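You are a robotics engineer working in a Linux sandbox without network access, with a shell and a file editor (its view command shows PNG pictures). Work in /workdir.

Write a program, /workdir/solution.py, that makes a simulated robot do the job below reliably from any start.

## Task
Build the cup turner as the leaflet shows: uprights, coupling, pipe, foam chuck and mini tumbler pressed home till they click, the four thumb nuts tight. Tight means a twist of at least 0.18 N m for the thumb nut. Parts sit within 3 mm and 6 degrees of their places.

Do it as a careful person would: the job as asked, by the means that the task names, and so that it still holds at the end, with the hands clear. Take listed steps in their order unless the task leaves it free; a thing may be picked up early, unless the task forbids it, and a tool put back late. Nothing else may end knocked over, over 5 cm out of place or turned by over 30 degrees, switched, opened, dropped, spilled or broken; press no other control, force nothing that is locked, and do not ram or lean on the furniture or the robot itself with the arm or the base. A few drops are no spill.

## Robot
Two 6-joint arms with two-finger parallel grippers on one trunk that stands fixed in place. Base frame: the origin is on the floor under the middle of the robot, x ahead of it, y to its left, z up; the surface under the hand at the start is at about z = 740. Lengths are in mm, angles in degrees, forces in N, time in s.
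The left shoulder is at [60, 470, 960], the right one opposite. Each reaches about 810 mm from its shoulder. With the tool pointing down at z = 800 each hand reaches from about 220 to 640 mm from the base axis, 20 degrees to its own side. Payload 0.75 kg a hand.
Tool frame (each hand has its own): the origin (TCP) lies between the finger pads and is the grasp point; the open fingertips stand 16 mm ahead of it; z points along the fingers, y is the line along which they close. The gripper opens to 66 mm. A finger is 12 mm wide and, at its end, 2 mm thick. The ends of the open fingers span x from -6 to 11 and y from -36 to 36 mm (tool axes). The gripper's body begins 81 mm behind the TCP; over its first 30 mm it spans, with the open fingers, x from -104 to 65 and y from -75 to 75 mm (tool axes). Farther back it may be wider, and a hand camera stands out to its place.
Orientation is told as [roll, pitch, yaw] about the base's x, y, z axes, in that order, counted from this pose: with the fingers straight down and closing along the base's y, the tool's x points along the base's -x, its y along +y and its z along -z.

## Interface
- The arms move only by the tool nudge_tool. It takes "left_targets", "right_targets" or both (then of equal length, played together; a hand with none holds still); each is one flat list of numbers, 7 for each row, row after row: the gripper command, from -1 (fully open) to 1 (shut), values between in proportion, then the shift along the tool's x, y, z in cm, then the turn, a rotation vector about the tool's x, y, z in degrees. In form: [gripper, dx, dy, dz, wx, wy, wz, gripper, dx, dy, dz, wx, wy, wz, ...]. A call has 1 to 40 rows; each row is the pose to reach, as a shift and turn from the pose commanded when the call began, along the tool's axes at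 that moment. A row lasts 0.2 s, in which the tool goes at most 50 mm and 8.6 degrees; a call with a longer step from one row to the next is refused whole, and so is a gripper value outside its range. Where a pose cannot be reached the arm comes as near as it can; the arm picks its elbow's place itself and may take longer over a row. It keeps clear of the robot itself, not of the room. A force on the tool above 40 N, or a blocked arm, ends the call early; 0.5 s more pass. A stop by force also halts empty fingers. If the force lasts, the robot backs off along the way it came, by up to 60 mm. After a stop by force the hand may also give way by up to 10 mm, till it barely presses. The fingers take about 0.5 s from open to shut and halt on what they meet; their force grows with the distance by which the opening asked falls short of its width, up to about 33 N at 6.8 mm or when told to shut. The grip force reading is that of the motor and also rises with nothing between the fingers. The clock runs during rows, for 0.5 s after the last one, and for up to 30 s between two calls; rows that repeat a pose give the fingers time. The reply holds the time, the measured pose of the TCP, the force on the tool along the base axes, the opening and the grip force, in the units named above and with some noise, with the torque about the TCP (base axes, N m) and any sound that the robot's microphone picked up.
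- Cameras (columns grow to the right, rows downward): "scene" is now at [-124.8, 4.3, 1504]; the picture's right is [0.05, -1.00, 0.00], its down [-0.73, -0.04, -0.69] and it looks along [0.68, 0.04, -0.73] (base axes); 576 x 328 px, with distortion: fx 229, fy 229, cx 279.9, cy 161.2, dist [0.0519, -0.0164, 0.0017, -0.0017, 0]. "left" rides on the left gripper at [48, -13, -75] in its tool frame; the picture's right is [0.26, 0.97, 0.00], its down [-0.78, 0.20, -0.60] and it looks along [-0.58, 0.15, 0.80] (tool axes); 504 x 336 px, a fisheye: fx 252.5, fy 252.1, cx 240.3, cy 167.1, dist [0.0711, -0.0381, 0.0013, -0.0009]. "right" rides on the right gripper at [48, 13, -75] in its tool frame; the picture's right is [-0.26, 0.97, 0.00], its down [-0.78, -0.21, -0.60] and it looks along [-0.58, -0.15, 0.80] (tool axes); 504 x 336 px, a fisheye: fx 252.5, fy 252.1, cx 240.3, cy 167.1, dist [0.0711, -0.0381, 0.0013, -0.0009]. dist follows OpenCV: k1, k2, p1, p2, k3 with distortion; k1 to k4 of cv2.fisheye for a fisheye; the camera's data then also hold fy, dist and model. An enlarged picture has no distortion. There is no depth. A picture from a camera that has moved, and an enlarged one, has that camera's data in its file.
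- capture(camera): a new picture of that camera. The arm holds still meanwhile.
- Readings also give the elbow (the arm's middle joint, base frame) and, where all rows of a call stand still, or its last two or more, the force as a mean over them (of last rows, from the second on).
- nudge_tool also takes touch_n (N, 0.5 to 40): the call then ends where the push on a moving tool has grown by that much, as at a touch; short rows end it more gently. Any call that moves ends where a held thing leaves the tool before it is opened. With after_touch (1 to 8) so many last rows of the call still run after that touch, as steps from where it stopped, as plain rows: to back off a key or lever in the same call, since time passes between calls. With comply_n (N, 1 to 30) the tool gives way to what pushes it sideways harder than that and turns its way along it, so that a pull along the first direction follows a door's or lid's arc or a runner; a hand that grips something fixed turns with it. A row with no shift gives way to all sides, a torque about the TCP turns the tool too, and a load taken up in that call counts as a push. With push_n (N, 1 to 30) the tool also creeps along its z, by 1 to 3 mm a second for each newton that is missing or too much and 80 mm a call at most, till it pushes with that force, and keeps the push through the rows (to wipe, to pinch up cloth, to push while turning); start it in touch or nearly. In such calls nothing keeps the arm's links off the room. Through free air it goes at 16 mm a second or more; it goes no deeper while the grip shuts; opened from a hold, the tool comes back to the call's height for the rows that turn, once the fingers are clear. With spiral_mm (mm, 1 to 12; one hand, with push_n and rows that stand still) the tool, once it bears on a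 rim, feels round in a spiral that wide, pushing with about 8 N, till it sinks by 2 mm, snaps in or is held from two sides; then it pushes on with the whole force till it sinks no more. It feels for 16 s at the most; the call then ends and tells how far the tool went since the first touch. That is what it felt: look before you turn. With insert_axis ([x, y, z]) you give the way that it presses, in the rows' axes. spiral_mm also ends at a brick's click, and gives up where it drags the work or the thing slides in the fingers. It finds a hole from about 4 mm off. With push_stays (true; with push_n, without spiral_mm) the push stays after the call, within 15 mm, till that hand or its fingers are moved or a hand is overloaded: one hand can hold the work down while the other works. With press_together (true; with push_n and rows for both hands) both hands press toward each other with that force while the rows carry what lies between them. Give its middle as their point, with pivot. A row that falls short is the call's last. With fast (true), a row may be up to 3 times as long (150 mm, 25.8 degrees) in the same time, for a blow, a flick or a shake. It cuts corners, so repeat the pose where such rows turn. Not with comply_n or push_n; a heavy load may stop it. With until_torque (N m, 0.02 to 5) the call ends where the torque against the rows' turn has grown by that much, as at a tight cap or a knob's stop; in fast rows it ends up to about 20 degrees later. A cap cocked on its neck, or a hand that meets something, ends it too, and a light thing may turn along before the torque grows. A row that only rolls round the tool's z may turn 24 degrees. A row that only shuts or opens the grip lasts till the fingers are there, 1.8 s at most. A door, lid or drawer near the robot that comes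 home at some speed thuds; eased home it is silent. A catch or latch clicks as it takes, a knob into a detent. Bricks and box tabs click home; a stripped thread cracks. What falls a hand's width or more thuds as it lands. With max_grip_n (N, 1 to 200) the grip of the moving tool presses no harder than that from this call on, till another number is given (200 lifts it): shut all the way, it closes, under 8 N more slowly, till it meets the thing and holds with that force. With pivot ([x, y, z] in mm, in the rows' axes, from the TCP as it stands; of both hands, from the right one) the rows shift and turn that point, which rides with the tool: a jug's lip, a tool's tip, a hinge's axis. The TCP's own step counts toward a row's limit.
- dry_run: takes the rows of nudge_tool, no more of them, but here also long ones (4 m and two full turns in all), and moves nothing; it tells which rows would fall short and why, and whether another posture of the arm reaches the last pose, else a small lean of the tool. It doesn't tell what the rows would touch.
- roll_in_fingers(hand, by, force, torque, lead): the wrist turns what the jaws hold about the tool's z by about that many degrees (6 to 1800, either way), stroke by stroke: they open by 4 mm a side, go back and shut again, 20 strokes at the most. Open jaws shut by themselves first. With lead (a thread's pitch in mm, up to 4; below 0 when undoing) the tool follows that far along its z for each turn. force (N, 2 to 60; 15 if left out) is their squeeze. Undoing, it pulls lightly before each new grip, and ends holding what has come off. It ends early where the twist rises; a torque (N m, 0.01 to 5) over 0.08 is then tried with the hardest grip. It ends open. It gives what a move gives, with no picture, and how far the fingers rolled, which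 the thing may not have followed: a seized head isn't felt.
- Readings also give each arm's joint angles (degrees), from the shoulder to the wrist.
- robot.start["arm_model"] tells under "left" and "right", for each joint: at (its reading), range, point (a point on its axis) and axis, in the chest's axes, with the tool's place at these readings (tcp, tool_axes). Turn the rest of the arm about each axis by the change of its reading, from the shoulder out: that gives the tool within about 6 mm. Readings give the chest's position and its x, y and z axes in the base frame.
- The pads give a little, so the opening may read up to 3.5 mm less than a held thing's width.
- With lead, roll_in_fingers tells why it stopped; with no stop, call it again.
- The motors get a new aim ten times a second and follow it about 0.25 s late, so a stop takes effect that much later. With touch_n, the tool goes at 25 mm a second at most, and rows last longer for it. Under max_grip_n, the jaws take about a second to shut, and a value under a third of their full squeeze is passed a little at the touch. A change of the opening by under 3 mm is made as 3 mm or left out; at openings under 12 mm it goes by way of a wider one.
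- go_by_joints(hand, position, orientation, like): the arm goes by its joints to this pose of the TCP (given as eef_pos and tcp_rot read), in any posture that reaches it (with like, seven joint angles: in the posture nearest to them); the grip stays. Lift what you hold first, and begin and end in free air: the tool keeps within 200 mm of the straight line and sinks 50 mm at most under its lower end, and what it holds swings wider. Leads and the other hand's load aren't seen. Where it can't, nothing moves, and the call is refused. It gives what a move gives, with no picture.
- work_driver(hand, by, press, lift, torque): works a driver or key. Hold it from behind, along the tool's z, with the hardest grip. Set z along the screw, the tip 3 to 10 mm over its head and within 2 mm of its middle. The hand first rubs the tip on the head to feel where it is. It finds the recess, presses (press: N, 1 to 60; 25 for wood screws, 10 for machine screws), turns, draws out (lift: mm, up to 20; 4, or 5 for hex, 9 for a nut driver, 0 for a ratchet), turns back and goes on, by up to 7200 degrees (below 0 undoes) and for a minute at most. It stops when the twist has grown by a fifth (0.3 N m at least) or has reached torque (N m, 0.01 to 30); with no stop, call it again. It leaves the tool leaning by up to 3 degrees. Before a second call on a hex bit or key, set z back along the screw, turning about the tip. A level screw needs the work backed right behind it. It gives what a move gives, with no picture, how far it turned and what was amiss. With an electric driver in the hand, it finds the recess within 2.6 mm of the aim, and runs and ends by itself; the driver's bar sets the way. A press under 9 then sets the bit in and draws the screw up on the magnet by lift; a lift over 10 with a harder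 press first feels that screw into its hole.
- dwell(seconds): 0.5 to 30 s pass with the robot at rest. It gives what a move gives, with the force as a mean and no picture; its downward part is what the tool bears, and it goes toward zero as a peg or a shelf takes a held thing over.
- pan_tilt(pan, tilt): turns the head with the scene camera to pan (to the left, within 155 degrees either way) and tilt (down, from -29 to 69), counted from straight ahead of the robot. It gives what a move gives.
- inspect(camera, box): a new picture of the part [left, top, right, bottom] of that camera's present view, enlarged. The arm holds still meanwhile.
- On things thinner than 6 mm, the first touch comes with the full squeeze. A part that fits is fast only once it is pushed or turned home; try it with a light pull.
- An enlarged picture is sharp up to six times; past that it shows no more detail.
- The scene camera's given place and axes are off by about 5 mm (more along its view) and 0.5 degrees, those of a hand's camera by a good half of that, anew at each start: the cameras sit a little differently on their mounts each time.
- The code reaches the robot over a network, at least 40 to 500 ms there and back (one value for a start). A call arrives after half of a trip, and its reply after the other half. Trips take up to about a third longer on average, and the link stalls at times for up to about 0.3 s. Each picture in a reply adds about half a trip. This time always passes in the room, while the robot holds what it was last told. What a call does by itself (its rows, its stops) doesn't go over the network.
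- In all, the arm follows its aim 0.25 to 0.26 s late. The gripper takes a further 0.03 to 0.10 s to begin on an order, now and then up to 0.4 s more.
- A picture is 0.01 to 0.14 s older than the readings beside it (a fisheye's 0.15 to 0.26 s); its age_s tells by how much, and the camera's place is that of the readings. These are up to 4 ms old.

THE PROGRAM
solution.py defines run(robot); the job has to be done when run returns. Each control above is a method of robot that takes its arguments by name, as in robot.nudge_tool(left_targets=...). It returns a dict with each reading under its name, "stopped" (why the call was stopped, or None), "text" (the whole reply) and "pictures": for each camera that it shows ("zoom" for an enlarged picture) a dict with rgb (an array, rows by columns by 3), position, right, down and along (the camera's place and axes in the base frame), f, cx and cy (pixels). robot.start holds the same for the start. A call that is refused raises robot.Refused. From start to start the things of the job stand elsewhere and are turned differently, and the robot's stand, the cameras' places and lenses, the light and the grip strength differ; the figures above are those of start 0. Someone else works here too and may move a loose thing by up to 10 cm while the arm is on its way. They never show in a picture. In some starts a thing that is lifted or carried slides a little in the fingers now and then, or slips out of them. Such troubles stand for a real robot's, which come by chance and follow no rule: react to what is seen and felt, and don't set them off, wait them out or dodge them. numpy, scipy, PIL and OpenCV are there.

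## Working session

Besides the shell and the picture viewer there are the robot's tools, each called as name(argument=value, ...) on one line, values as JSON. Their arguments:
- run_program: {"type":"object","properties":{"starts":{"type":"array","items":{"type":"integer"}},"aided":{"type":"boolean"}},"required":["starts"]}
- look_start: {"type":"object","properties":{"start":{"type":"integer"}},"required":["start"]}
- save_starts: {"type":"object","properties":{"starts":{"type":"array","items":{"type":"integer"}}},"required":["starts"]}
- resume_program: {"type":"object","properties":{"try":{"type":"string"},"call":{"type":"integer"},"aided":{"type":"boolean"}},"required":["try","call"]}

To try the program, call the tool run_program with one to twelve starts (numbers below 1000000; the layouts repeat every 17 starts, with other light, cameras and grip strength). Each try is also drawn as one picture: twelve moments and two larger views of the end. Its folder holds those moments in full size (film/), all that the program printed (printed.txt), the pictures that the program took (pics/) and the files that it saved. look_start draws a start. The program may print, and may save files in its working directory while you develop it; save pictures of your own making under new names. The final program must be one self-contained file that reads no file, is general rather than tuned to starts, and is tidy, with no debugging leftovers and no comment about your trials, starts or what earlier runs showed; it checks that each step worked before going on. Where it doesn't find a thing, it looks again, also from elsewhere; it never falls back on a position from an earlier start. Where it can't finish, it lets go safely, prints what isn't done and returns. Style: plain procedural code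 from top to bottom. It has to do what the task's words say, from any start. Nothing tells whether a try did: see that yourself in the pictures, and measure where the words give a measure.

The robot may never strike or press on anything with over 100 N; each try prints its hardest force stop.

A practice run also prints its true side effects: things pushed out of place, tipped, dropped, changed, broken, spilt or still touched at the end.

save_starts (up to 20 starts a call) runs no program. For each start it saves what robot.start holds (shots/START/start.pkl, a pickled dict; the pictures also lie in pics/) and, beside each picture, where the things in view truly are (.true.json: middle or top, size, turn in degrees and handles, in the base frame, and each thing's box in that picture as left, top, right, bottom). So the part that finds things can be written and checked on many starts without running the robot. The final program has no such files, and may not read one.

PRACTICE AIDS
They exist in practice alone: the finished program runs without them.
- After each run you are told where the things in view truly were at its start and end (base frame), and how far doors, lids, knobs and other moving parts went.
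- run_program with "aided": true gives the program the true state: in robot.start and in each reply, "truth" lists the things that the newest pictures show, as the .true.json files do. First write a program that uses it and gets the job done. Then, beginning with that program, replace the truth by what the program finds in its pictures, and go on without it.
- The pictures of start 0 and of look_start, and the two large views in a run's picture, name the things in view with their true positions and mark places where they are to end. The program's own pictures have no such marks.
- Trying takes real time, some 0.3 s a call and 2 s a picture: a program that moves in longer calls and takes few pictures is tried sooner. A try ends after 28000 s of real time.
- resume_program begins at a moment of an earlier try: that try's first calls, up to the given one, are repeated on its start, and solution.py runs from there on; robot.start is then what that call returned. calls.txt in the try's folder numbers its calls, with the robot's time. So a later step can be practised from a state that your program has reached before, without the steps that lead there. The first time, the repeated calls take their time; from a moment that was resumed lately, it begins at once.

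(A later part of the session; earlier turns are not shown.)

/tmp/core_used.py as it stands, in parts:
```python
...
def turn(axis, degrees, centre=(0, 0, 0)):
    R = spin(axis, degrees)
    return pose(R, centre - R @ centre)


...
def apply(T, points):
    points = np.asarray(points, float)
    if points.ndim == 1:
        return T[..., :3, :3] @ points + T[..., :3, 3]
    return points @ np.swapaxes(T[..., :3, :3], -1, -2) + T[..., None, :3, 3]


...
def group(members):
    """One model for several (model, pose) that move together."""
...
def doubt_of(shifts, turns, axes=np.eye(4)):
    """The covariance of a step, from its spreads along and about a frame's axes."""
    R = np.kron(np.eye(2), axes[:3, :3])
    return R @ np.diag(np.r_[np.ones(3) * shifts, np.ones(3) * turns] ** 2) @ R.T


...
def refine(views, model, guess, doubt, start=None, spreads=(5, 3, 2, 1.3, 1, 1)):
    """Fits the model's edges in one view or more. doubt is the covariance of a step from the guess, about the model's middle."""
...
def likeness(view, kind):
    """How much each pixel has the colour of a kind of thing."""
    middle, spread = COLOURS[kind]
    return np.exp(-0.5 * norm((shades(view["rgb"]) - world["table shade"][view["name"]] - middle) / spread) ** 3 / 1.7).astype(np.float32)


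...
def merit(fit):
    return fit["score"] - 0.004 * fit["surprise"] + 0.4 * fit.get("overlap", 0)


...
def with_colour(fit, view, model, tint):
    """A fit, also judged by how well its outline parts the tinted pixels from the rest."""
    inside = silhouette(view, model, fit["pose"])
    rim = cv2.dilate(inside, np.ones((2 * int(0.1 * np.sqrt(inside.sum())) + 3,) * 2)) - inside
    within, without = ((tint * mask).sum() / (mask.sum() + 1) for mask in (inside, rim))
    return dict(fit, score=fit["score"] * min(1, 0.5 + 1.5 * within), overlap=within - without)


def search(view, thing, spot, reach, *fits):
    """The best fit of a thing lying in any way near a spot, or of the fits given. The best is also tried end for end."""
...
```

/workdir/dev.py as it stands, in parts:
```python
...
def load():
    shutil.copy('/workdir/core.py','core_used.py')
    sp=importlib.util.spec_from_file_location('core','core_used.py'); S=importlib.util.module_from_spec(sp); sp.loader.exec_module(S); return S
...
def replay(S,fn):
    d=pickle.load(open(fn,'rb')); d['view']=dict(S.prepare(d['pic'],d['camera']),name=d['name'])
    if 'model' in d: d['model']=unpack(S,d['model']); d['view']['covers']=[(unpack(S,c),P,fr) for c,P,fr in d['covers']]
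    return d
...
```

View /tmp/m.jpg

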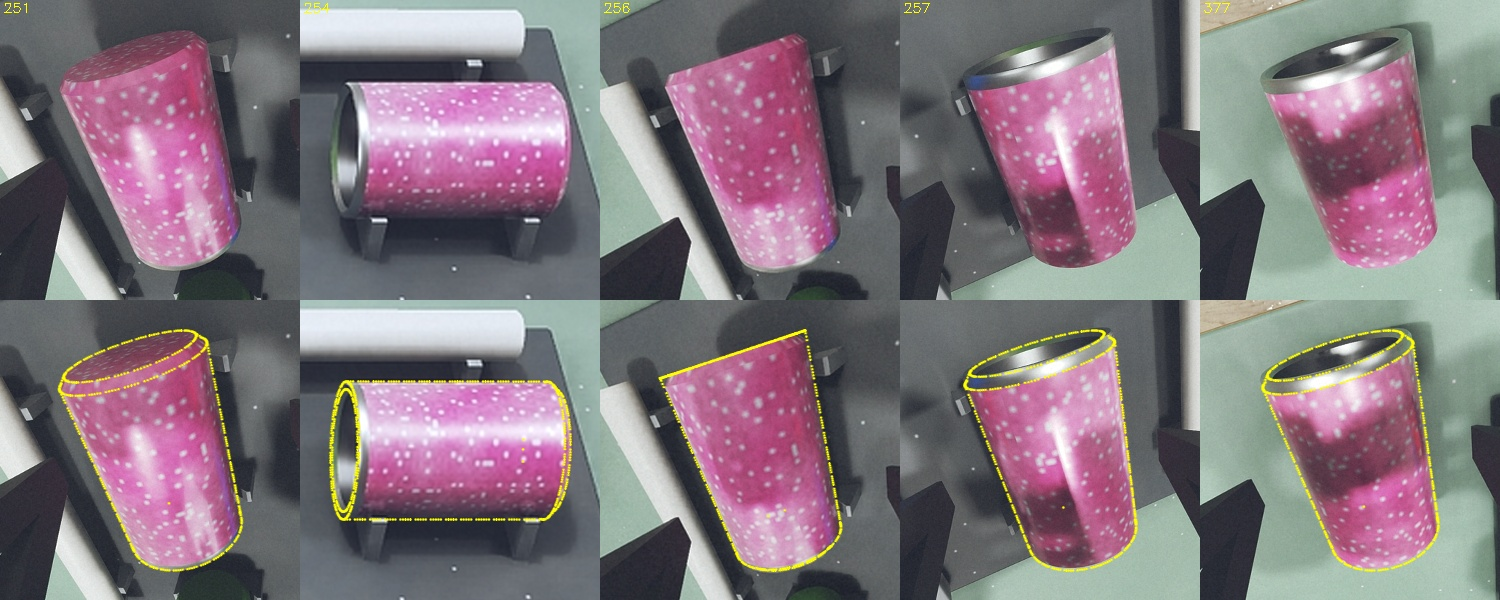

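```bash
cd /workdir; cat > /tmp/t3.py <<'E'
import sys; sys.path.insert(0,'/workdir'); import dev,numpy as np,cv2,glob,re,pickle
import os; os.chdir('/tmp')
S=dev.load()
kinds=sys.argv[1].split(',')
res={}
for run in sorted(glob.glob('/workdir/runs/037*')+glob.glob('/workdir/runs/04[13]*')):
    if not os.path.exists(run+'/state_0.pkl'): continue
    w,a,_=pickle.load(open(run+'/state_0.pkl','rb')); S.world.update(w); S.arms.update(a)
    L=open(run+'/log.txt').read().split('\n')
    for i,l in enumerate(L):
        m=re.search(r'#(\d+) (.*) (left|right|scene) sc (\S+)',l)
        if not m or m.group(2) not in kinds or float(m.group(4))<0.4 or any('held seen' in x for x in L[i+1:i+3]): continue
        n=int(m.group(1)); d=dev.replay(S,f'{run}/ov/{n:03d}.pkl'); k=m.group(2); M=S.MODELS[k]; T=d['fit']['pose']; v=d['view']
        F=S.turn(S.Z,180,S.apply(T,M['middle']))@T
        if '043_start64' in run and n>=256 and k=='tumbler': T,F=F,T
        tint=S.likeness(v,k); out=[]
        for P in (T,F):
            f=S.refine([v],M,P,S.doubt_of((8,8,3),(5,5,10)),None,(7,5,4,3,2,1.5,1,1)); f=S.with_colour(f,v,M,tint); out.append(f)
        dm=S.merit(out[0])-S.merit(out[1]); res.setdefault((k,v['name']=='scene'),[]).append(round(float(dm),2))
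for k,v in res.items(): print(k,sorted(v))
E
python3 /tmp/t3.py "tumbler,foam chuck,coupling,pipe,motor"
```

```text
('motor', True) [0.37, 0.37, 0.38, 0.38, 0.38, 0.39, 0.41, 0.42, 0.43, 0.44, 0.44]
('foam chuck', True) [-0.02, -0.01, -0.01, -0.01, 0.0, -0.0, 0.02, 0.05, 0.1, 0.11, 0.14]
('tumbler', True) [-0.09, -0.07, -0.07, -0.06, -0.05, -0.05, -0.05, -0.04, -0.04, -0.03, 0.0]
('pipe', True) [0.1, 0.11, 0.12, 0.12, 0.12, 0.14, 0.14, 0.14, 0.15, 0.17, 0.18]
('motor', False) [0.34, 0.34, 0.35, 0.35, 0.37, 0.39, 0.4, 0.41, 0.43, 0.44, 0.45, 0.48, 0.51, 0.53, 0.54, 0.54, 0.55, 0.55, 0.55, 0.56, 0.57, 0.6]
('coupling', False) [0.26, 0.26, 0.26, 0.27, 0.29, 0.3, 0.31, 0.34, 0.34, 0.36]
('pipe', False) [0.07, 0.08, 0.1, 0.11, 0.11, 0.13, 0.14, 0.15, 0.16, 0.16, 0.17, 0.18, 0.27, 0.33, 0.37, 0.42]
('foam chuck', False) [0.11, 0.16, 0.17, 0.18, 0.26, 0.28, 0.28, 0.32, 0.32, 0.33, 0.36, 0.36, 0.39, 0.39, 0.42, 0.43, 0.44, 0.48, 0.58, 0.64]
('tumbler', False) [-0.05, -0.01, 0.01, 0.08, 0.1, 0.1, 0.11, 0.13, 0.14, 0.14, 0.15, 0.18, 0.21]
('coupling', True) [0.04, 0.07, 0.1, 0.11, 0.28]
```

```bash
cd /workdir; ls; wc -l src/*.py dev.py; cat src/a_head.py src/c_parts.py
```

```text
__pycache__
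build.sh
core.py
core0.py
dev.py
lib0.py
pics
runs
shots
solution.py
src
start0
tools
   112 src/a_head.py
   155 src/b_solids.py
   125 src/c_parts.py
   140 src/d_vision.py
   223 src/e_arms.py
   150 src/f_paths.py
   270 src/g_look.py
   166 src/h_survey.py
   205 src/i_grips.py
   215 src/j_handle.py
   118 src/k_base.py
   286 src/l_fit.py
   107 src/m_run.py
   119 dev.py
  2391 total
"""Builds the cup turner in the order of its leaflet.

Lengths are in mm and angles in degrees. A pose is a 4 x 4 matrix; most helpers also take stacks of poses.
Every part has a solid model, whose edges are fitted to enlarged pictures to tell where the part is.
"""
import contextlib
import itertools

import cv2
import numpy as np
from scipy.spatial import ConvexHull
from scipy.spatial.transform import Rotation

X, Y, Z = np.eye(3)
HANDS = ("left", "right")

world = {}      # the robot, the table, the cameras' data and the list of things
arms = {}       # for each hand: its calibration, its last command and reading, and what it holds


class Setback(Exception):
    """A step did not go as planned."""


class OutOfReach(Setback):
    """No hand can do what is needed from where things stand."""


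class Lost(Setback):
    """A thing is not where it was thought to be; raising this marks it as lost."""

    def __init__(self, message, thing):
        super().__init__(message)
        thing["lost"] = True


# ---------------------------------------------------------------- poses

def norm(v):
    return np.linalg.norm(v, axis=-1)


def unit(v):
    return v / (norm(v)[..., None] + 1e-12)


def pose(rotation=np.eye(3), position=(0, 0, 0)):
    T = np.zeros(np.broadcast_shapes(np.shape(rotation)[:-2], np.shape(position)[:-1]) + (4, 4))
    T[..., :3, :3], T[..., :3, 3], T[..., 3, 3] = rotation, position, 1
    return T


def shift(*offset):
    return pose(position=offset[0] if len(offset) == 1 else offset)


def spin(axis, degrees):
    """The rotation matrices for one angle or many."""
    return Rotation.from_rotvec(np.multiply.outer(degrees, unit(np.asarray(axis, float))), degrees=True).as_matrix()


def turn(axis, degrees, centre=(0, 0, 0)):
    R = spin(axis, degrees)
    return pose(R, centre - R @ centre)


def inverse(T):
    return np.linalg.inv(T)


def apply(T, points):
    points = np.asarray(points, float)
    if points.ndim == 1:
        return T[..., :3, :3] @ points + T[..., :3, 3]
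    return points @ np.swapaxes(T[..., :3, :3], -1, -2) + T[..., None, :3, 3]


def from_vector(v):
    """The pose of a shift v[:3] and a rotation vector v[3:]."""
    return pose(Rotation.from_rotvec(v[..., 3:], degrees=True).as_matrix(), v[..., :3])


def to_vector(T):
    return np.concatenate([T[..., :3, 3], Rotation.from_matrix(T[..., :3, :3]).as_rotvec(degrees=True)], -1)


def moved(T, pivot, step):
    """Pose T after a shift step[:3] and a turn step[3:] about the pivot."""
    return shift(pivot) @ from_vector(step) @ shift(-pivot) @ T


def step_between(A, B, point):
    """The step that takes pose A to pose B, counted at a point of the moving frame."""
    return np.r_[apply(B, point) - apply(A, point), to_vector(B @ inverse(A))[3:]]


def angle_between(a, b):
    return np.degrees(np.arccos(np.clip((unit(a) * unit(b)).sum(-1), -1, 1)))


def aligning(a, b, centre=(0, 0, 0)):
    """The shortest turn about centre that takes direction a to direction b."""
    axis = np.cross(a, b)
    return turn(axis if norm(axis) > 1e-6 else np.cross(a, Y if abs(a[1]) < 0.9 else X), angle_between(a, b), centre)


def heading(T):
    return np.degrees(np.arctan2(T[..., 1, 0], T[..., 0, 0]))


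def wrapped(degrees):
    return (degrees + 180) % 360 - 180


# ---------------------------------------------------------------- the parts

BASE_TOP, AXIS_HEIGHT, TENON, STUD_Y = 22.0, 79.7, 16.0, 40.0
MOTOR_X, PIPE_X, PAN_X, PEG_X, PEG_Y = -125.0, -8.0, 85.0, -65.5, 48.0
SIDES = (1, -1)


def off_the_ground(points):
    return points[:, 2] > 0.5


def base_model():
    pieces = [box((-160, 160), (-65, 65), (0, BASE_TOP))]
    pieces += [box((x - half, x + half), (-30.35, 30.35), (0, BASE_TOP), True) for x, half in ((MOTOR_X, 16.4), (PIPE_X, 10.4))]
    for s in SIDES:
        pieces += [rod("z", 4.4, 0, BASE_TOP, (PEG_X, s * PEG_Y), True),
                   box(sorted((PAN_X + s * 56.8, PAN_X + s * 61.8)), (-21.6, 21.6), (BASE_TOP, 26)),
                   box((PAN_X - 39.6, PAN_X + 39.6), sorted((s * 30, s * 35)), (BASE_TOP, 26))]
    return solid(pieces, 1.5, off_the_ground)


def upright_model(layers, height):
    """An upright of layers (from x, to x, the groove's radius), with two studs."""
    side = np.array([(28, -TENON), (30, 2 - TENON), (30, 0), (50, 0), (50, AXIS_HEIGHT)])
    pieces = [prism("x", np.r_[side, arc((0, AXIS_HEIGHT), groove, 0, -180), side[::-1] * [-1, 1]], low, high) for low, high, groove in layers]
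    top = height - TENON
    return solid(pieces + [lathe("z", [(AXIS_HEIGHT, 3), (top - 1, 3), (top, 2.2)], (0, s * STUD_Y)) for s in SIDES])


def clamp_model(half, height, groove):
    outline = np.r_[[(50, 0), (50, height), (-50, height), (-50, 0)], arc((0, 0), groove, 180, 0)]
    return solid([prism("x", outline, -half, half)] + [rod("z", 3.75, 0, height, (0, s * STUD_Y), True) for s in SIDES])


def nut_model():
    body = lathe("z", [(0, 7.6), (6.4, 7.6), (6.6, 13.95), (14.8, 13.95), (16, 12.95)], ripple=0.086)
    return solid([body, prism("z", 0.24 * body["rings"][2, :, :2], 0, 16, True)], 0.5)


def round_model(profile, bore=None, step=1.0):
    """A part that is round about z; a bore (radius, depth) opens at z = 0."""
    return solid([lathe("z", profile)] + ([rod("z", bore[0], 0, bore[1], cut=True)] if bore else []), step)


def tray_model(holders):
    pieces = [prism("z", rounded(115, 150, 2), 0, 9)]
    pieces += [box((x - a, x + a), (y - b, y + b), (9, height)) for x, y, a, b, height in holders]
    return solid(pieces, 3, lambda points: (points[:, 2] > 8) & (np.abs(points[:, :2] / [113, 148]).max(1) > 1))


MODELS = {
    "leaflet": solid([prism("y", [(0, 0), (262, 152), (0, 250)], -212, 212)], 4, lambda points: points[:, 0] < 0.6 * points[:, 2] + 2),
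    "base": base_model(),
    "cord peg": round_model([(0, 3), (1, 4), (69, 4), (70, 3)]),
    "drip pan": solid([prism("z", rounded(55, 28, 5), 0, 18), prism("z", rounded(53, 26, 3), 2, 18, True)]),
    "motor upright": upright_model([(-16, -11.7, 14.1), (-11.7, 11.7, 25.7), (11.7, 16, 14.1)], 149),
    "pipe upright": upright_model([(-10, 10, 11.2)], 135),
    "motor": round_model([(0, 23.4), (1.6, 25), (20.4, 25), (22, 23.4), (22, 4.9), (29, 4.9), (29, 3.45), (41, 3.45), (42, 2.5)]),
    "motor clamp": clamp_model(16, 36, 25.5),
    "pipe clamp": clamp_model(10, 22, 11.2),
    "washer": round_model([(0, 8.2), (3, 8.2)], (3.85, 3), 0.4),
    "thumb nut": nut_model(),
    "coupling": round_model([(0, 9), (20, 9), (20, 7.5), (29, 7.5), (32, 5.9)], (4.2, 14), 0.5),
    "pipe": round_model([(0, 13.3), (19.5, 13.3), (19.5, 10.7), (183, 10.7), (185, 9.2)], (8, 185), 1.5),
    "foam chuck": round_model([(0, 22), (38, 22), (44, 18.6)], (11.5, 30)),
    "tumbler": round_model([(0, 27), (79, 27), (82, 24)], (24, 77)),
    "left tray": tray_model([(x, 89, 3, 30, 23) for x in (-100, -60, -22, 6)] + [(69, 89, 10, 30, 25), (63, -31, 8.5, 14, 27)]),
    "right tray": tray_model([(74, -50, 34, 13, 21)] + [(x, -120, a, a, height) for x in (-81, -27, 27, 81) for a, height in ((6, 14), (2, 22))]
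                             + [(x, 38, 3, 28, 26) for x in (-86, -62, 18, 77)] + [(x, 116, 3, 15, 27) for x in (-65, 63)]),
}

# How many turns about its z leave a part as it was.
ROUND = 24
SYMMETRY = {"left tray": 2, "right tray": 2, "drip pan": 2, "motor upright": 2, "pipe upright": 2, "motor clamp": 2, "pipe clamp": 2,
            "thumb nut": 6, **dict.fromkeys(("cord peg", "motor", "washer", "coupling", "pipe", "foam chuck", "tumbler"), ROUND)}

# The ways a part can lie: which of its directions is up.
UPRIGHT, INVERTED, ON_FACE, ON_EDGE = (0, 0, 1), (0, 0, -1), (1, 0, 0), (0, 1, 0)
RESTS = {
    **dict.fromkeys(("leaflet", "base", "left tray", "right tray", "washer"), [UPRIGHT]),
    **dict.fromkeys(("motor upright", "pipe upright"), [UPRIGHT, ON_FACE, ON_EDGE]),
    **dict.fromkeys(("motor clamp", "pipe clamp"), [UPRIGHT, INVERTED, ON_FACE, ON_EDGE]),
    **dict.fromkeys(("coupling", "foam chuck", "tumbler"), [ON_FACE, UPRIGHT, INVERTED]),
    "drip pan": [UPRIGHT, INVERTED, ON_EDGE, ON_FACE], "cord peg": [ON_FACE, UPRIGHT], "pipe": [(1, 0, 0.015)],
    "motor": [ON_FACE, UPRIGHT, (0.69, 0, -0.72)], "thumb nut": [UPRIGHT, INVERTED, ON_EDGE, (0, 0.81, 0.59)],
}

# Thumb nuts that have come off their pins also lean on them, or on the tray's rim, at any angle.
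LEANS = {"thumb nut": [tuple(spin(axis, tilt) @ Z) for tilt in (14, 28, 44, 64, 90, 155) for axis in (X, Y)]}

LYING = turn(Y, 90)

# Where the parts are kept, in their tray's frame.
TRAYS = {
    "left tray": [("motor upright", shift(-80, 89, 9 + TENON)), ("pipe upright", shift(-8, 89, 9 + TENON)),
                  ("motor", shift(48, 89, 37) @ LYING), ("coupling", shift(53, -31, 30) @ LYING),
                  ("motor clamp", shift(-80, -31, 9)), ("pipe clamp", shift(-8, -31, 9))]
                 + [("washer", shift(x, -123, 19)) for x in (-81, -27, 27, 81)],
    "right tray": [("drip pan", shift(-50, -50, 9)), ("foam chuck", shift(-95, 38, 35) @ LYING),
                   ("tumbler", shift(5, 38, 40) @ LYING), ("pipe", shift(-96, 116, 32) @ LYING)]
                  + [("cord peg", shift(x, -50, 11)) for x in (56, 92)]
                  + [("thumb nut", shift(x, -120, 14) @ turn(Z, 90)) for x in (-81, -27, 27, 81)],
}

FINGER_X, FINGER_TIP = 3.0, 16.0
TIP = np.array([FINGER_X, 0, FINGER_TIP])


def finger_section(side, back):
    """The corners of a shut finger's cross-section, some way back from its tip."""
    inner, outer = (4.73 + 0.36 * back, 0.1 + 0.099 * back), (4.73 + 0.208 * back, 2.5 + 0.421 * back)
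    corners = [(FINGER_X + s * half, side * y, FINGER_TIP - back) for s, (half, y) in ((-1, inner), (1, inner), (1, outer), (-1, outer))]
    return corners[::-side]


FINGERS = [solid([wedge(finger_section(s, 0), finger_section(s, 60)), box((-25, 31), sorted((6 * s, 32 * s)), (-75, -42))],
                 0.5, lambda points: points[:, 2] > -25) for s in SIDES]
PALM = solid([box((-22, 22), (-75, 75), (-97, -72)), box((-112, 15), (-28, 28), (-135, -85)), box((38, 58), (-23, 23), (-90, -70)),
              box((-38, 38), (-38, 38), (-230, -97))], 8)


def fingers(opening):
    return group([(model, shift(0, s * opening / 2, 0)) for model, s in zip(FINGERS, SIDES)])
```

```bash
cd /workdir; cat src/l_fit.py src/m_run.py
```

```text
# ---------------------------------------------------------------- fitting parts

AXIS_Z = BASE_TOP + AXIS_HEIGHT
DOWNWARD, ENDWISE = -Z, -X
HOLDING_DOWN, TIGHT = 20.0, 0.33
BRACING_SPOTS = {"left": [(MOTOR_X, 0, AXIS_Z + 36), (-151, 52, BASE_TOP), (-151, -52, BASE_TOP)],
                 "right": [(x, s * 52, BASE_TOP) for x in (90, 120, 152) for s in SIDES]}


def seat_pose(seat):
    return the("base")["pose"] @ seat["place"]


def seat_way(seat):
    return the("base")["pose"][:3, :3] @ seat["way"]


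def seated(thing, seat):
    """Of the poses in which a thing sits in its seat, the one nearest to its own."""
    options = seat_pose(seat) @ symmetries(seat["kind"])
    best = options[norm(to_vector(options @ inverse(thing["pose"]))[:, 3:]).argmin()]
    if SYMMETRY.get(seat["kind"], 1) > 2:
        return pose(aligning(thing["pose"][:3, 2], best[:3, 2])[:3, :3] @ thing["pose"][:3, :3], best[:3, 3])
    return best


def way_out_of(seat):
    return -(seat["depth"] + 2.5 - seat["short"]) * seat_way(seat) + 14 * Z


def entered(thing, seat):
    """Whether a thing is past the mouth of its seat."""
    miss, way = step_between(thing["pose"], seated(thing, seat), np.zeros(3)), seat_way(seat)
    return -8 < miss[:3] @ way < seat["depth"] - 1 and norm(np.cross(miss[:3], way)) < 4 and norm(miss[3:]) < 10


def clicks_owed():
    """How many of the push fits on the base have not clicked, or have popped out since."""
    return sum(part["seat"]["click"] for part in mounted()) - world["clicks"] + world["pops"]


def look_at_seat(hand, seat):
    """Tells how the held thing stands to its seat, and whether it was seen. For long things the scene camera helps."""
    points = np.r_[held_outline(hand), around(seat_pose(seat)[:3, 3] - seat["depth"] * seat_way(seat), 50)]
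    views = [snap(hand, points)]
    put(the("base"), fit_base(views[0]))
    if MODELS[seat["kind"]]["radius"] > 50:
        view = snap("scene", np.r_[points, outline_of(MODELS["base"], the("base")["pose"], 0)])
        views.append(dict(view, camera=the("base")["pose"] @ inverse(fit_base(view)) @ view["camera"]))
    return fit_held(hand, views)


def back_out(hand, seat, goal):
    """Draws the held thing clear of its seat. A nut is turned back first, in case its thread has caught."""
    if seat["kind"] == "thumb nut":
        roll(hand, -min(50, arms[hand]["read"][5] + 162), 0)
    glide(hand, shift(-(seat["depth"] + 6 + seat["beside"]) * seat_way(seat)) @ goal, 40)


def line_up(hand, seat):
    """Brings the held thing to the mouth of its seat; gives the tool's pose at the seat and the tool's point that leads."""
    thing = arms[hand]["held"]
    inside, taken = entered(thing, seat), thing["in hand"]
    for attempt in range(4):
        check_hold(hand)
        if not look_at_seat(hand, seat) and not inside and "doubted" not in thing:
            thing.update(doubted=True, grip=dict(thing["grip"], firm=False))
            raise Setback(f"the {thing['kind']} is not seen in the fingers")
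        way, askew = seat_way(seat), turn(the("base")["pose"][:3, 1], -seat["lean"], seat_pose(seat)[:3, 3])
        goal = askew @ seated(thing, seat) @ inverse(thing["in hand"])
        mouth, lead = shift(-(seat["depth"] + 2.5) * way) @ goal, apply(inverse(goal), seat_pose(seat)[:3, 3])
        miss = step_between(tool_pose(hand), mouth, lead)
        if has_slid(thing, taken) and np.isinf(tool_costs(hand, goal[None], [present_grip(thing)], way_out_of(seat), standing_things())[0]):
            raise Setback(f"the {thing['kind']} has slid in the fingers")
        if inside or norm(np.cross(miss[:3], way)) < 1.5 * seat["play"] and abs(miss[:3] @ way) < 3 and norm(miss[3:]) < 2:
            break
        if seat["beside"] and miss[:3] @ way > 2.5:
            if attempt:
                back_out(hand, seat, goal)
            glide(hand, shift(seat["beside"] * the("base")["pose"][:3, 0]) @ mouth, 40)
        elif norm(miss[:2]) > 5 or norm(miss[3:]) > 5:
            glide(hand, shift(8 * Z) @ mouth, 60)
        settle(hand, mouth, lead, way, seat["play"], 1.8)
    return goal, lead


def push_through(hand, path, lead, force, helper):
    """Goes through rows of joint angles while the leading point pushes with a force. A helping hand pushes back."""
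    aims = aims_for(hand, path)[0] + strain(hand, lead, force)
    aims = {hand: np.vstack([aims, aims[-1]])}
    if helper and force.any():
        aims[helper] = [push_aim(helper, TIP, -0.7 * force - HOLDING_DOWN * Z)]
    send(aims)


def work_in(hand, seat, goal, lead, helper):
    """Goes along the seat's way in short steps till the part is down or clicks. Where it is held up, it pushes harder,
    and at the mouth it feels round. Gives the distance left."""
    way, force, stuck, held = seat_way(seat), 0, False, arms[hand]["held"]
    end, most = (-8, 28) if seat["click"] else (seat["short"], 8)
    left = step_between(tool_pose(hand), goal, lead)[:3] @ way
    while left > end and force <= most and -arms[hand]["force"] @ way < 33 and clicks_owed() > -bool(held):
        stride = 2.5 if stuck else 10 if 13 < left < seat["depth"] - 5 and force <= 4 else 5
        target = shift(-max(left - stride, min(end - 3, left - 2)) * way) @ goal
        push_through(hand, paced(hand, straight_line(hand, tool_pose(hand), target), 30), lead, force * way, helper)
        before, left = left, step_between(tool_pose(hand), goal, lead)[:3] @ way
        stuck = before - left < 0.3 * stride
        force += 4 * stuck
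        if stuck and held and left > max(seat["depth"] - 5, end) and force <= 16:
            ring = np.c_[arc((0, 0), min(1 + force / 4, 4), 0, 396, 12), np.zeros(12)] @ aligning(Z, way)[:3, :3].T
            push_through(hand, joints_for(hand, shift(np.r_[ring, [0 * way]] + (1 - left) * way) @ goal), lead, force * way, helper)
            left = step_between(tool_pose(hand), goal, lead)[:3] @ way
    send({hand: [resting_aim(hand, joints(hand))] * 2 for hand in (hand, helper or hand)})
    return left


def regrip(hand, height):
    """Opens the fingers, turns them back by whole flats of the nut and brings them to their height again."""
    roll(hand, -60 * ((arms[hand]["read"][5] + 165) // 60), 41)
    for _ in range(3):
        rise = height - tool_pose(hand)[2, 3]
        if abs(rise) > 2.5:
            glide(hand, shift(rise * Z) @ tool_pose(hand), 30)


def tighten(hand):
    """Turns the nut on in short steps for as long as it resists; tells whether the wrist came to bear enough twist."""
    for step in range(9):
        roll(hand, np.clip(100 * (TIGHT + arms[hand]["twist"]), 4, 10), 0, 4)
        twist = -arms[hand]["twist"]
        if twist > TIGHT or step > 2 and twist < 0.12:
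            break
    return twist > 0.85 * TIGHT


def screw_on(hand, height):
    """Runs the gripped nut down in strokes of the wrist. Where it resists, it is gripped anew and tightened."""
    arm = arms[hand]
    down = roll(hand, min(20, 160 - arm["read"][5]), 0, 6, until_torque=0.1)
    for _ in range(16):
        if arm["opening"] < 20:
            raise Setback("the fingers have lost the thumb nut")
        if down or arm["read"][5] > 100:
            regrip(hand, height)
        if down and tighten(hand):
            return
        down = roll(hand, 150 - arm["read"][5], 0, until_torque=0.1)
    raise Setback("the thumb nut does not get tight")


def poise(hand, spots, way, beside):
    """Brings shut fingers before one of some spots of the build, the first if it can, clear of the other arm in some postures.
    Gives the tool's pose with its tip on the spot."""
    tools = shift(apply(the("base")["pose"], spots))[:, None] @ leaning_tools() @ shift(-TIP)
    costs = (np.minimum(np.arange(len(spots)), 1)[:, None] + (angle_between(tools[..., :3, 2], -Z) / 30) ** 2 + 4 * np.abs(tools[..., 2, 1])).ravel()
    tools = tools.reshape(-1, 4, 4)
    q = joints_for(hand, shift(-7 * way) @ tools)
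    k = np.flatnonzero(np.minimum(joint_room(q), joint_room(joints_for(hand, shift(-12 * way) @ tools @ shift(0, 0, -STANDOFF)))) > 4)
    room = np.min([(arm_gaps(hand, q[k], 0, standing_things(), None, 25, posture) / np.r_[LEEWAY, [8] * 7]).min(1, initial=3)
                   for posture in beside], 0) if len(k) else [0]
    if max(room) < 0.9:
        raise OutOfReach(f"the {hand} hand finds no place to press on")
    tool = tools[k[np.argmin(costs[k] + np.abs(q[k] - joints(hand)).max(1) / 200 + 6 / np.maximum(room, 1e-3))]]
    arms[hand]["gripped"] = 0
    set_opening(hand, 1.5)
    travel(hand, shift(-12 * way) @ tool @ shift(0, 0, -STANDOFF))
    glide(hand, shift(-12 * way) @ tool, 60)
    return tool


def hold_down(hand, beside):
    glide(hand, shift(-2 * Z) @ poise(hand, BRACING_SPOTS[hand], -Z, beside), 30, False)
    for share in (0.4, 1):
        send({hand: [push_aim(hand, TIP, -share * HOLDING_DOWN * Z)] * 2})


def nearer_hand(point):
    return min(HANDS, key=lambda hand: norm((point - SHOULDERS[hand])[:2]))


def press_home(seat):
    """Presses with the fingertips on what stands out farthest over a push fit."""
    way, spots = seat_way(seat), []
    for aside in (0 * Y, 31 * Y, -31 * Y) if seat["way"] is DOWNWARD else (0 * Z, 9 * Z):
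        line = seat["place"][:3, 3] + aside - np.outer(np.arange(260, 0, -0.5), seat["way"])
        spots.append(line[np.argmax(gaps(apply(the("base")["pose"], line), 0, mounted(), 2, False) < 0)])
    hand = nearer_hand(apply(the("base")["pose"], spots[0]))
    helper = other(hand) if seat["way"] is ENDWISE else None
    make_room(hand)
    tool = poise(hand, spots, way, [joints(other(hand))])
    if helper:
        hold_down(helper, [joints(hand), joints_for(hand, tool)])
    work_in(hand, dict(seat, depth=0), shift(min(seat["depth"] / 3, 12) * way) @ tool, TIP, helper)
    glide(hand, shift(-12 * way) @ tool, 50)
    withdraw(hand)
    if helper:
        withdraw(helper)


def attach(thing, T):
    thing["on base"] = inverse(the("base")["pose"]) @ T
    put(the("base"), the("base")["pose"])


def fit_part(thing, seat):
    """Brings a thing into its seat and lets go; a nut is screwed tight first."""
    hand, tool = bring(thing, {"pose": shift(-seat["short"] * seat_way(seat)) @ seat_pose(seat), "way out": way_out_of(seat)})
    before = shift(way_out_of(seat)) @ tool
    if not entered(thing, seat):
        travel(hand, before)
    helper = other(hand) if seat["way"] is ENDWISE else None
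    if helper:
        hold_down(helper, joints_for(hand, np.array([tool, before])))
    goal, lead = line_up(hand, seat)
    left = work_in(hand, seat, goal, lead, helper)
    check_hold(hand)
    clicked = clicks_owed() < 0
    if not clicked and left > max(seat["short"] + 5, 0.4 * seat["depth"]):
        thing["failed"].append(goal)
        back_out(hand, seat, goal)
        raise Setback(f"the {thing['kind']} did not go in")
    arms[hand]["held"] = None
    thing.update(seat=seat, slack=thing["kind"] == "thumb nut")
    attach(thing, shift(-max(left, 3) * seat_way(seat) * (seat["click"] and not clicked)) @ seated(thing, seat))
    if thing["slack"]:
        screw_on(hand, seat_pose(seat)[2, 3] + 8 + FINGER_TIP)
        thing["slack"] = False
    let_go(hand)
    if helper:
        withdraw(helper)


def look_in_seat(thing, seat):
    """Fits a thing that was let go in its seat: from where the hand is and, if it isn't seen there, from two more sides."""
    model, way, sights, best = MODELS[thing["kind"]], seat_way(seat), [], dict(NO_FIT, pose=thing["pose"])
    hand = min(HANDS, key=lambda hand: norm(tool_pose(hand)[:3, 3] - middle_of(thing)))
    for again in range(3):
        if again or norm(tool_pose(hand)[:3, 3] - middle_of(thing)) > model["radius"] + 90:
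            hand = nearer_hand(middle_of(thing))
            make_room(hand)
            T, q = viewpoints(hand, middle_of(thing), 170 + model["radius"], 25)
            along = (T @ arms[hand]["mount"])[:, :3, 2]
            novelty = np.min([np.minimum(angle_between(along, sight), 40) for sight in [way, *sights]], 0)
            travel(hand, T[np.argmax(novelty - np.abs(q - joints(hand)).max(1) / 10)])
        view = snap(hand, outline_of(model, thing["pose"], 40))
        sights.append(view["camera"][:3, 2])
        put(the("base"), fit_base(view))
        doubt = doubt_of((0.7, 0.7, 2.5), (2, 2, 20 if thing["kind"] == "thumb nut" else 2), aligning(Z, way))
        fit = fit_near([aimed_at(view, thing)], model, seated(thing, seat), doubt)
        miss = step_between(seated(fit, seat), fit["pose"], model["middle"])
        if fit["score"] > 0.27 and miss[:3] @ way > -2.6 and norm(np.cross(miss[:3], way)) < 2.6 and norm(miss[3:]) < 5:
            return dict(fit, pose=shift(-(miss[:3] @ way) * way) @ fit["pose"], sits=True)
        best = max(best, fit, key=merit)
    return dict(best, sits=False)


def spare(seat):
    """The part for a seat: the one that is there or in a hand already, else the one that has given the least trouble."""
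    parts = [thing for thing in world["things"] if thing["kind"] == seat["kind"] and thing.get("seat", seat) is seat]
    return min(parts, key=lambda part: ("seat" not in part, not holder_of(part), part["lost"], len(part["misses"]) + part["cornered"]))


def mount(seat):
    """Fits the part of a seat and checks it. If it is not home, it is left to be taken again."""
    thing = spare(seat)
    for needed in (thing, the("base")):
        if needed["lost"]:
            raise Setback(f"the {needed['kind']} was not found")
    if "on base" not in thing:
        fit_part(thing, seat)
    for push_fit in [seat] * seat["click"] + [part["seat"] for part in mounted() if part["seat"]["click"]][:3]:
        if clicks_owed() > 0:
            press_home(push_fit)
    if seat["click"] and clicks_owed() <= 0:
        attach(thing, seated(thing, seat))
        return
    fit = look_in_seat(thing, seat)
    if fit["sits"] and not seat["click"] and not thing["slack"]:
        attach(thing, fit["pose"])
        return
    del thing["on base"]
    threaded = thing["kind"] == "thumb nut" and entered(fit, seat)
    thing.update({"pose": fit["pose"], "doubt": doubt_of(2, 2), "way out": -(seat["depth"] + 6) * seat_way(seat) * (not threaded)})
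    raise Setback(f"the {thing['kind']} is not home") if fit["score"] > 0.27 else missed(thing)


# ---------------------------------------------------------------- the job

def new_seat(kind, place, depth, way=DOWNWARD, click=False, play=0.7, short=0.8, lean=0.0, beside=0.0):
    """Where a part goes on the base. It goes in along a way for some depth, with some play, and is let go a little short.
    A lean holds its far end up meanwhile. What may catch on its way down comes down beside the mouth."""
    return dict(kind=kind, place=place, depth=depth, way=way, click=click, play=play, short=short, lean=lean, beside=beside, shunned=[])


def clamped(x, clamp, height, stud):
    """The seats of a clamp, its washers and its nuts."""
    return ([new_seat(clamp, shift(x, 0, AXIS_Z), stud)]
            + [new_seat("washer", shift(x, s * STUD_Y, AXIS_Z + height), stud - height, short=4) for s in SIDES]
            + [new_seat("thumb nut", shift(x, s * STUD_Y, AXIS_Z + height + 3), stud - height - 3, short=6, beside=8) for s in SIDES])


SEATS = [
    *[new_seat("cord peg", shift(PEG_X, s * PEG_Y, 6.7), BASE_TOP - 6.7) for s in SIDES],
    new_seat("drip pan", shift(PAN_X, 0, BASE_TOP), 4, play=1),
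    new_seat("motor upright", shift(MOTOR_X, 0, BASE_TOP), TENON, click=True),
    new_seat("pipe upright", shift(PIPE_X, 0, BASE_TOP), TENON, click=True),
    new_seat("motor", shift(MOTOR_X - 11, 0, AXIS_Z) @ LYING, 25),
    *clamped(MOTOR_X, "motor clamp", 36, 53),
    new_seat("coupling", shift(-107, 0, AXIS_Z - 0.7) @ LYING, 13, ENDWISE, True),
    new_seat("pipe", shift(-87, 0, AXIS_Z - 0.7) @ LYING, 13, ENDWISE, True, lean=2),
    *clamped(PIPE_X, "pipe clamp", 22, 39),
    new_seat("foam chuck", shift(68.5, 0, AXIS_Z) @ LYING, 30, ENDWISE, True, 1),
    new_seat("tumbler", shift(35.5, 0, AXIS_Z) @ LYING, 77, ENDWISE, True, 1),
]


def survey():
    world["things"].clear()
    survey_table()
    calibrate()
    survey_parts()


def draw_back(hand):
    """Takes the strain off an arm. Unless it has a part in its fingers, it lets go and leaves what it is close to."""
    arm = arms[hand]
    stay(hand, relaxed=True)
    if arm["held"] and arm["held"]["kind"] != "base":
        with contextlib.suppress(Lost):
            check_hold(hand)
            return
    if arm["held"] or arm["opening"] > max(33 * (1 - arm["grip"]) + 1.5, 4):
        let_go(hand)
    elif arm_gaps(hand, joints(hand)[None], arm["opening"], standing_things()).min() < 8:
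        glide(hand, tool_pose(hand) @ shift(0, 0, -25), 60)


def regroup():
    """After a setback: frees the hands and looks for what is lost."""
    for hand in HANDS:
        with contextlib.suppress(Setback):
            draw_back(hand)
    if any(thing["lost"] for thing in world["things"]) or not any(arm["held"] for arm in arms.values()):
        for hand in HANDS:
            park(hand)
    if any(thing["lost"] for thing in world["things"]) and len(world["table shade"]) > 2:
        for kind in TRAYS:
            check_tray(the(kind))
        find_lost()


def persist(step, *arguments, tries=8):
    for attempt in range(tries):
        try:
            if attempt:
                regroup()
            return step(*arguments)
        except Setback as setback:
            print(f"Setback: {setback}.")
    raise Setback(f"it failed {tries} times")


def next_step(seats):
    """Fills the first of the seats. A place of the base from which that proves out of reach is shunned from then on."""
    thing = spare(seats[0])
    if "seat" not in thing and (seats[0]["shunned"] or not holder_of(thing)):
        move_base(seats)
    try:
        mount(seats[0])
    except OutOfReach:
        seats[0]["shunned"].append(the("base")["pose"][:2, 3])
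        raise


def run(robot):
    undone = list(SEATS)
    try:
        wake(robot)
        persist(survey, tries=3)
        while undone:
            persist(next_step, undone)
            undone.pop(0)
    except (Setback, robot.Refused) as reason:
        print(f"Giving up, as {reason}.")
    for step, hand in itertools.product((draw_back, put_away, park), HANDS):
        with contextlib.suppress(Setback, robot.Refused):
            step(hand)
    if undone or clicks_owed() > 0:
        print("Not done:", ", ".join(seat["kind"] for seat in undone) or "a push fit has not clicked")
    else:
        print("The cup turner is built.")
```

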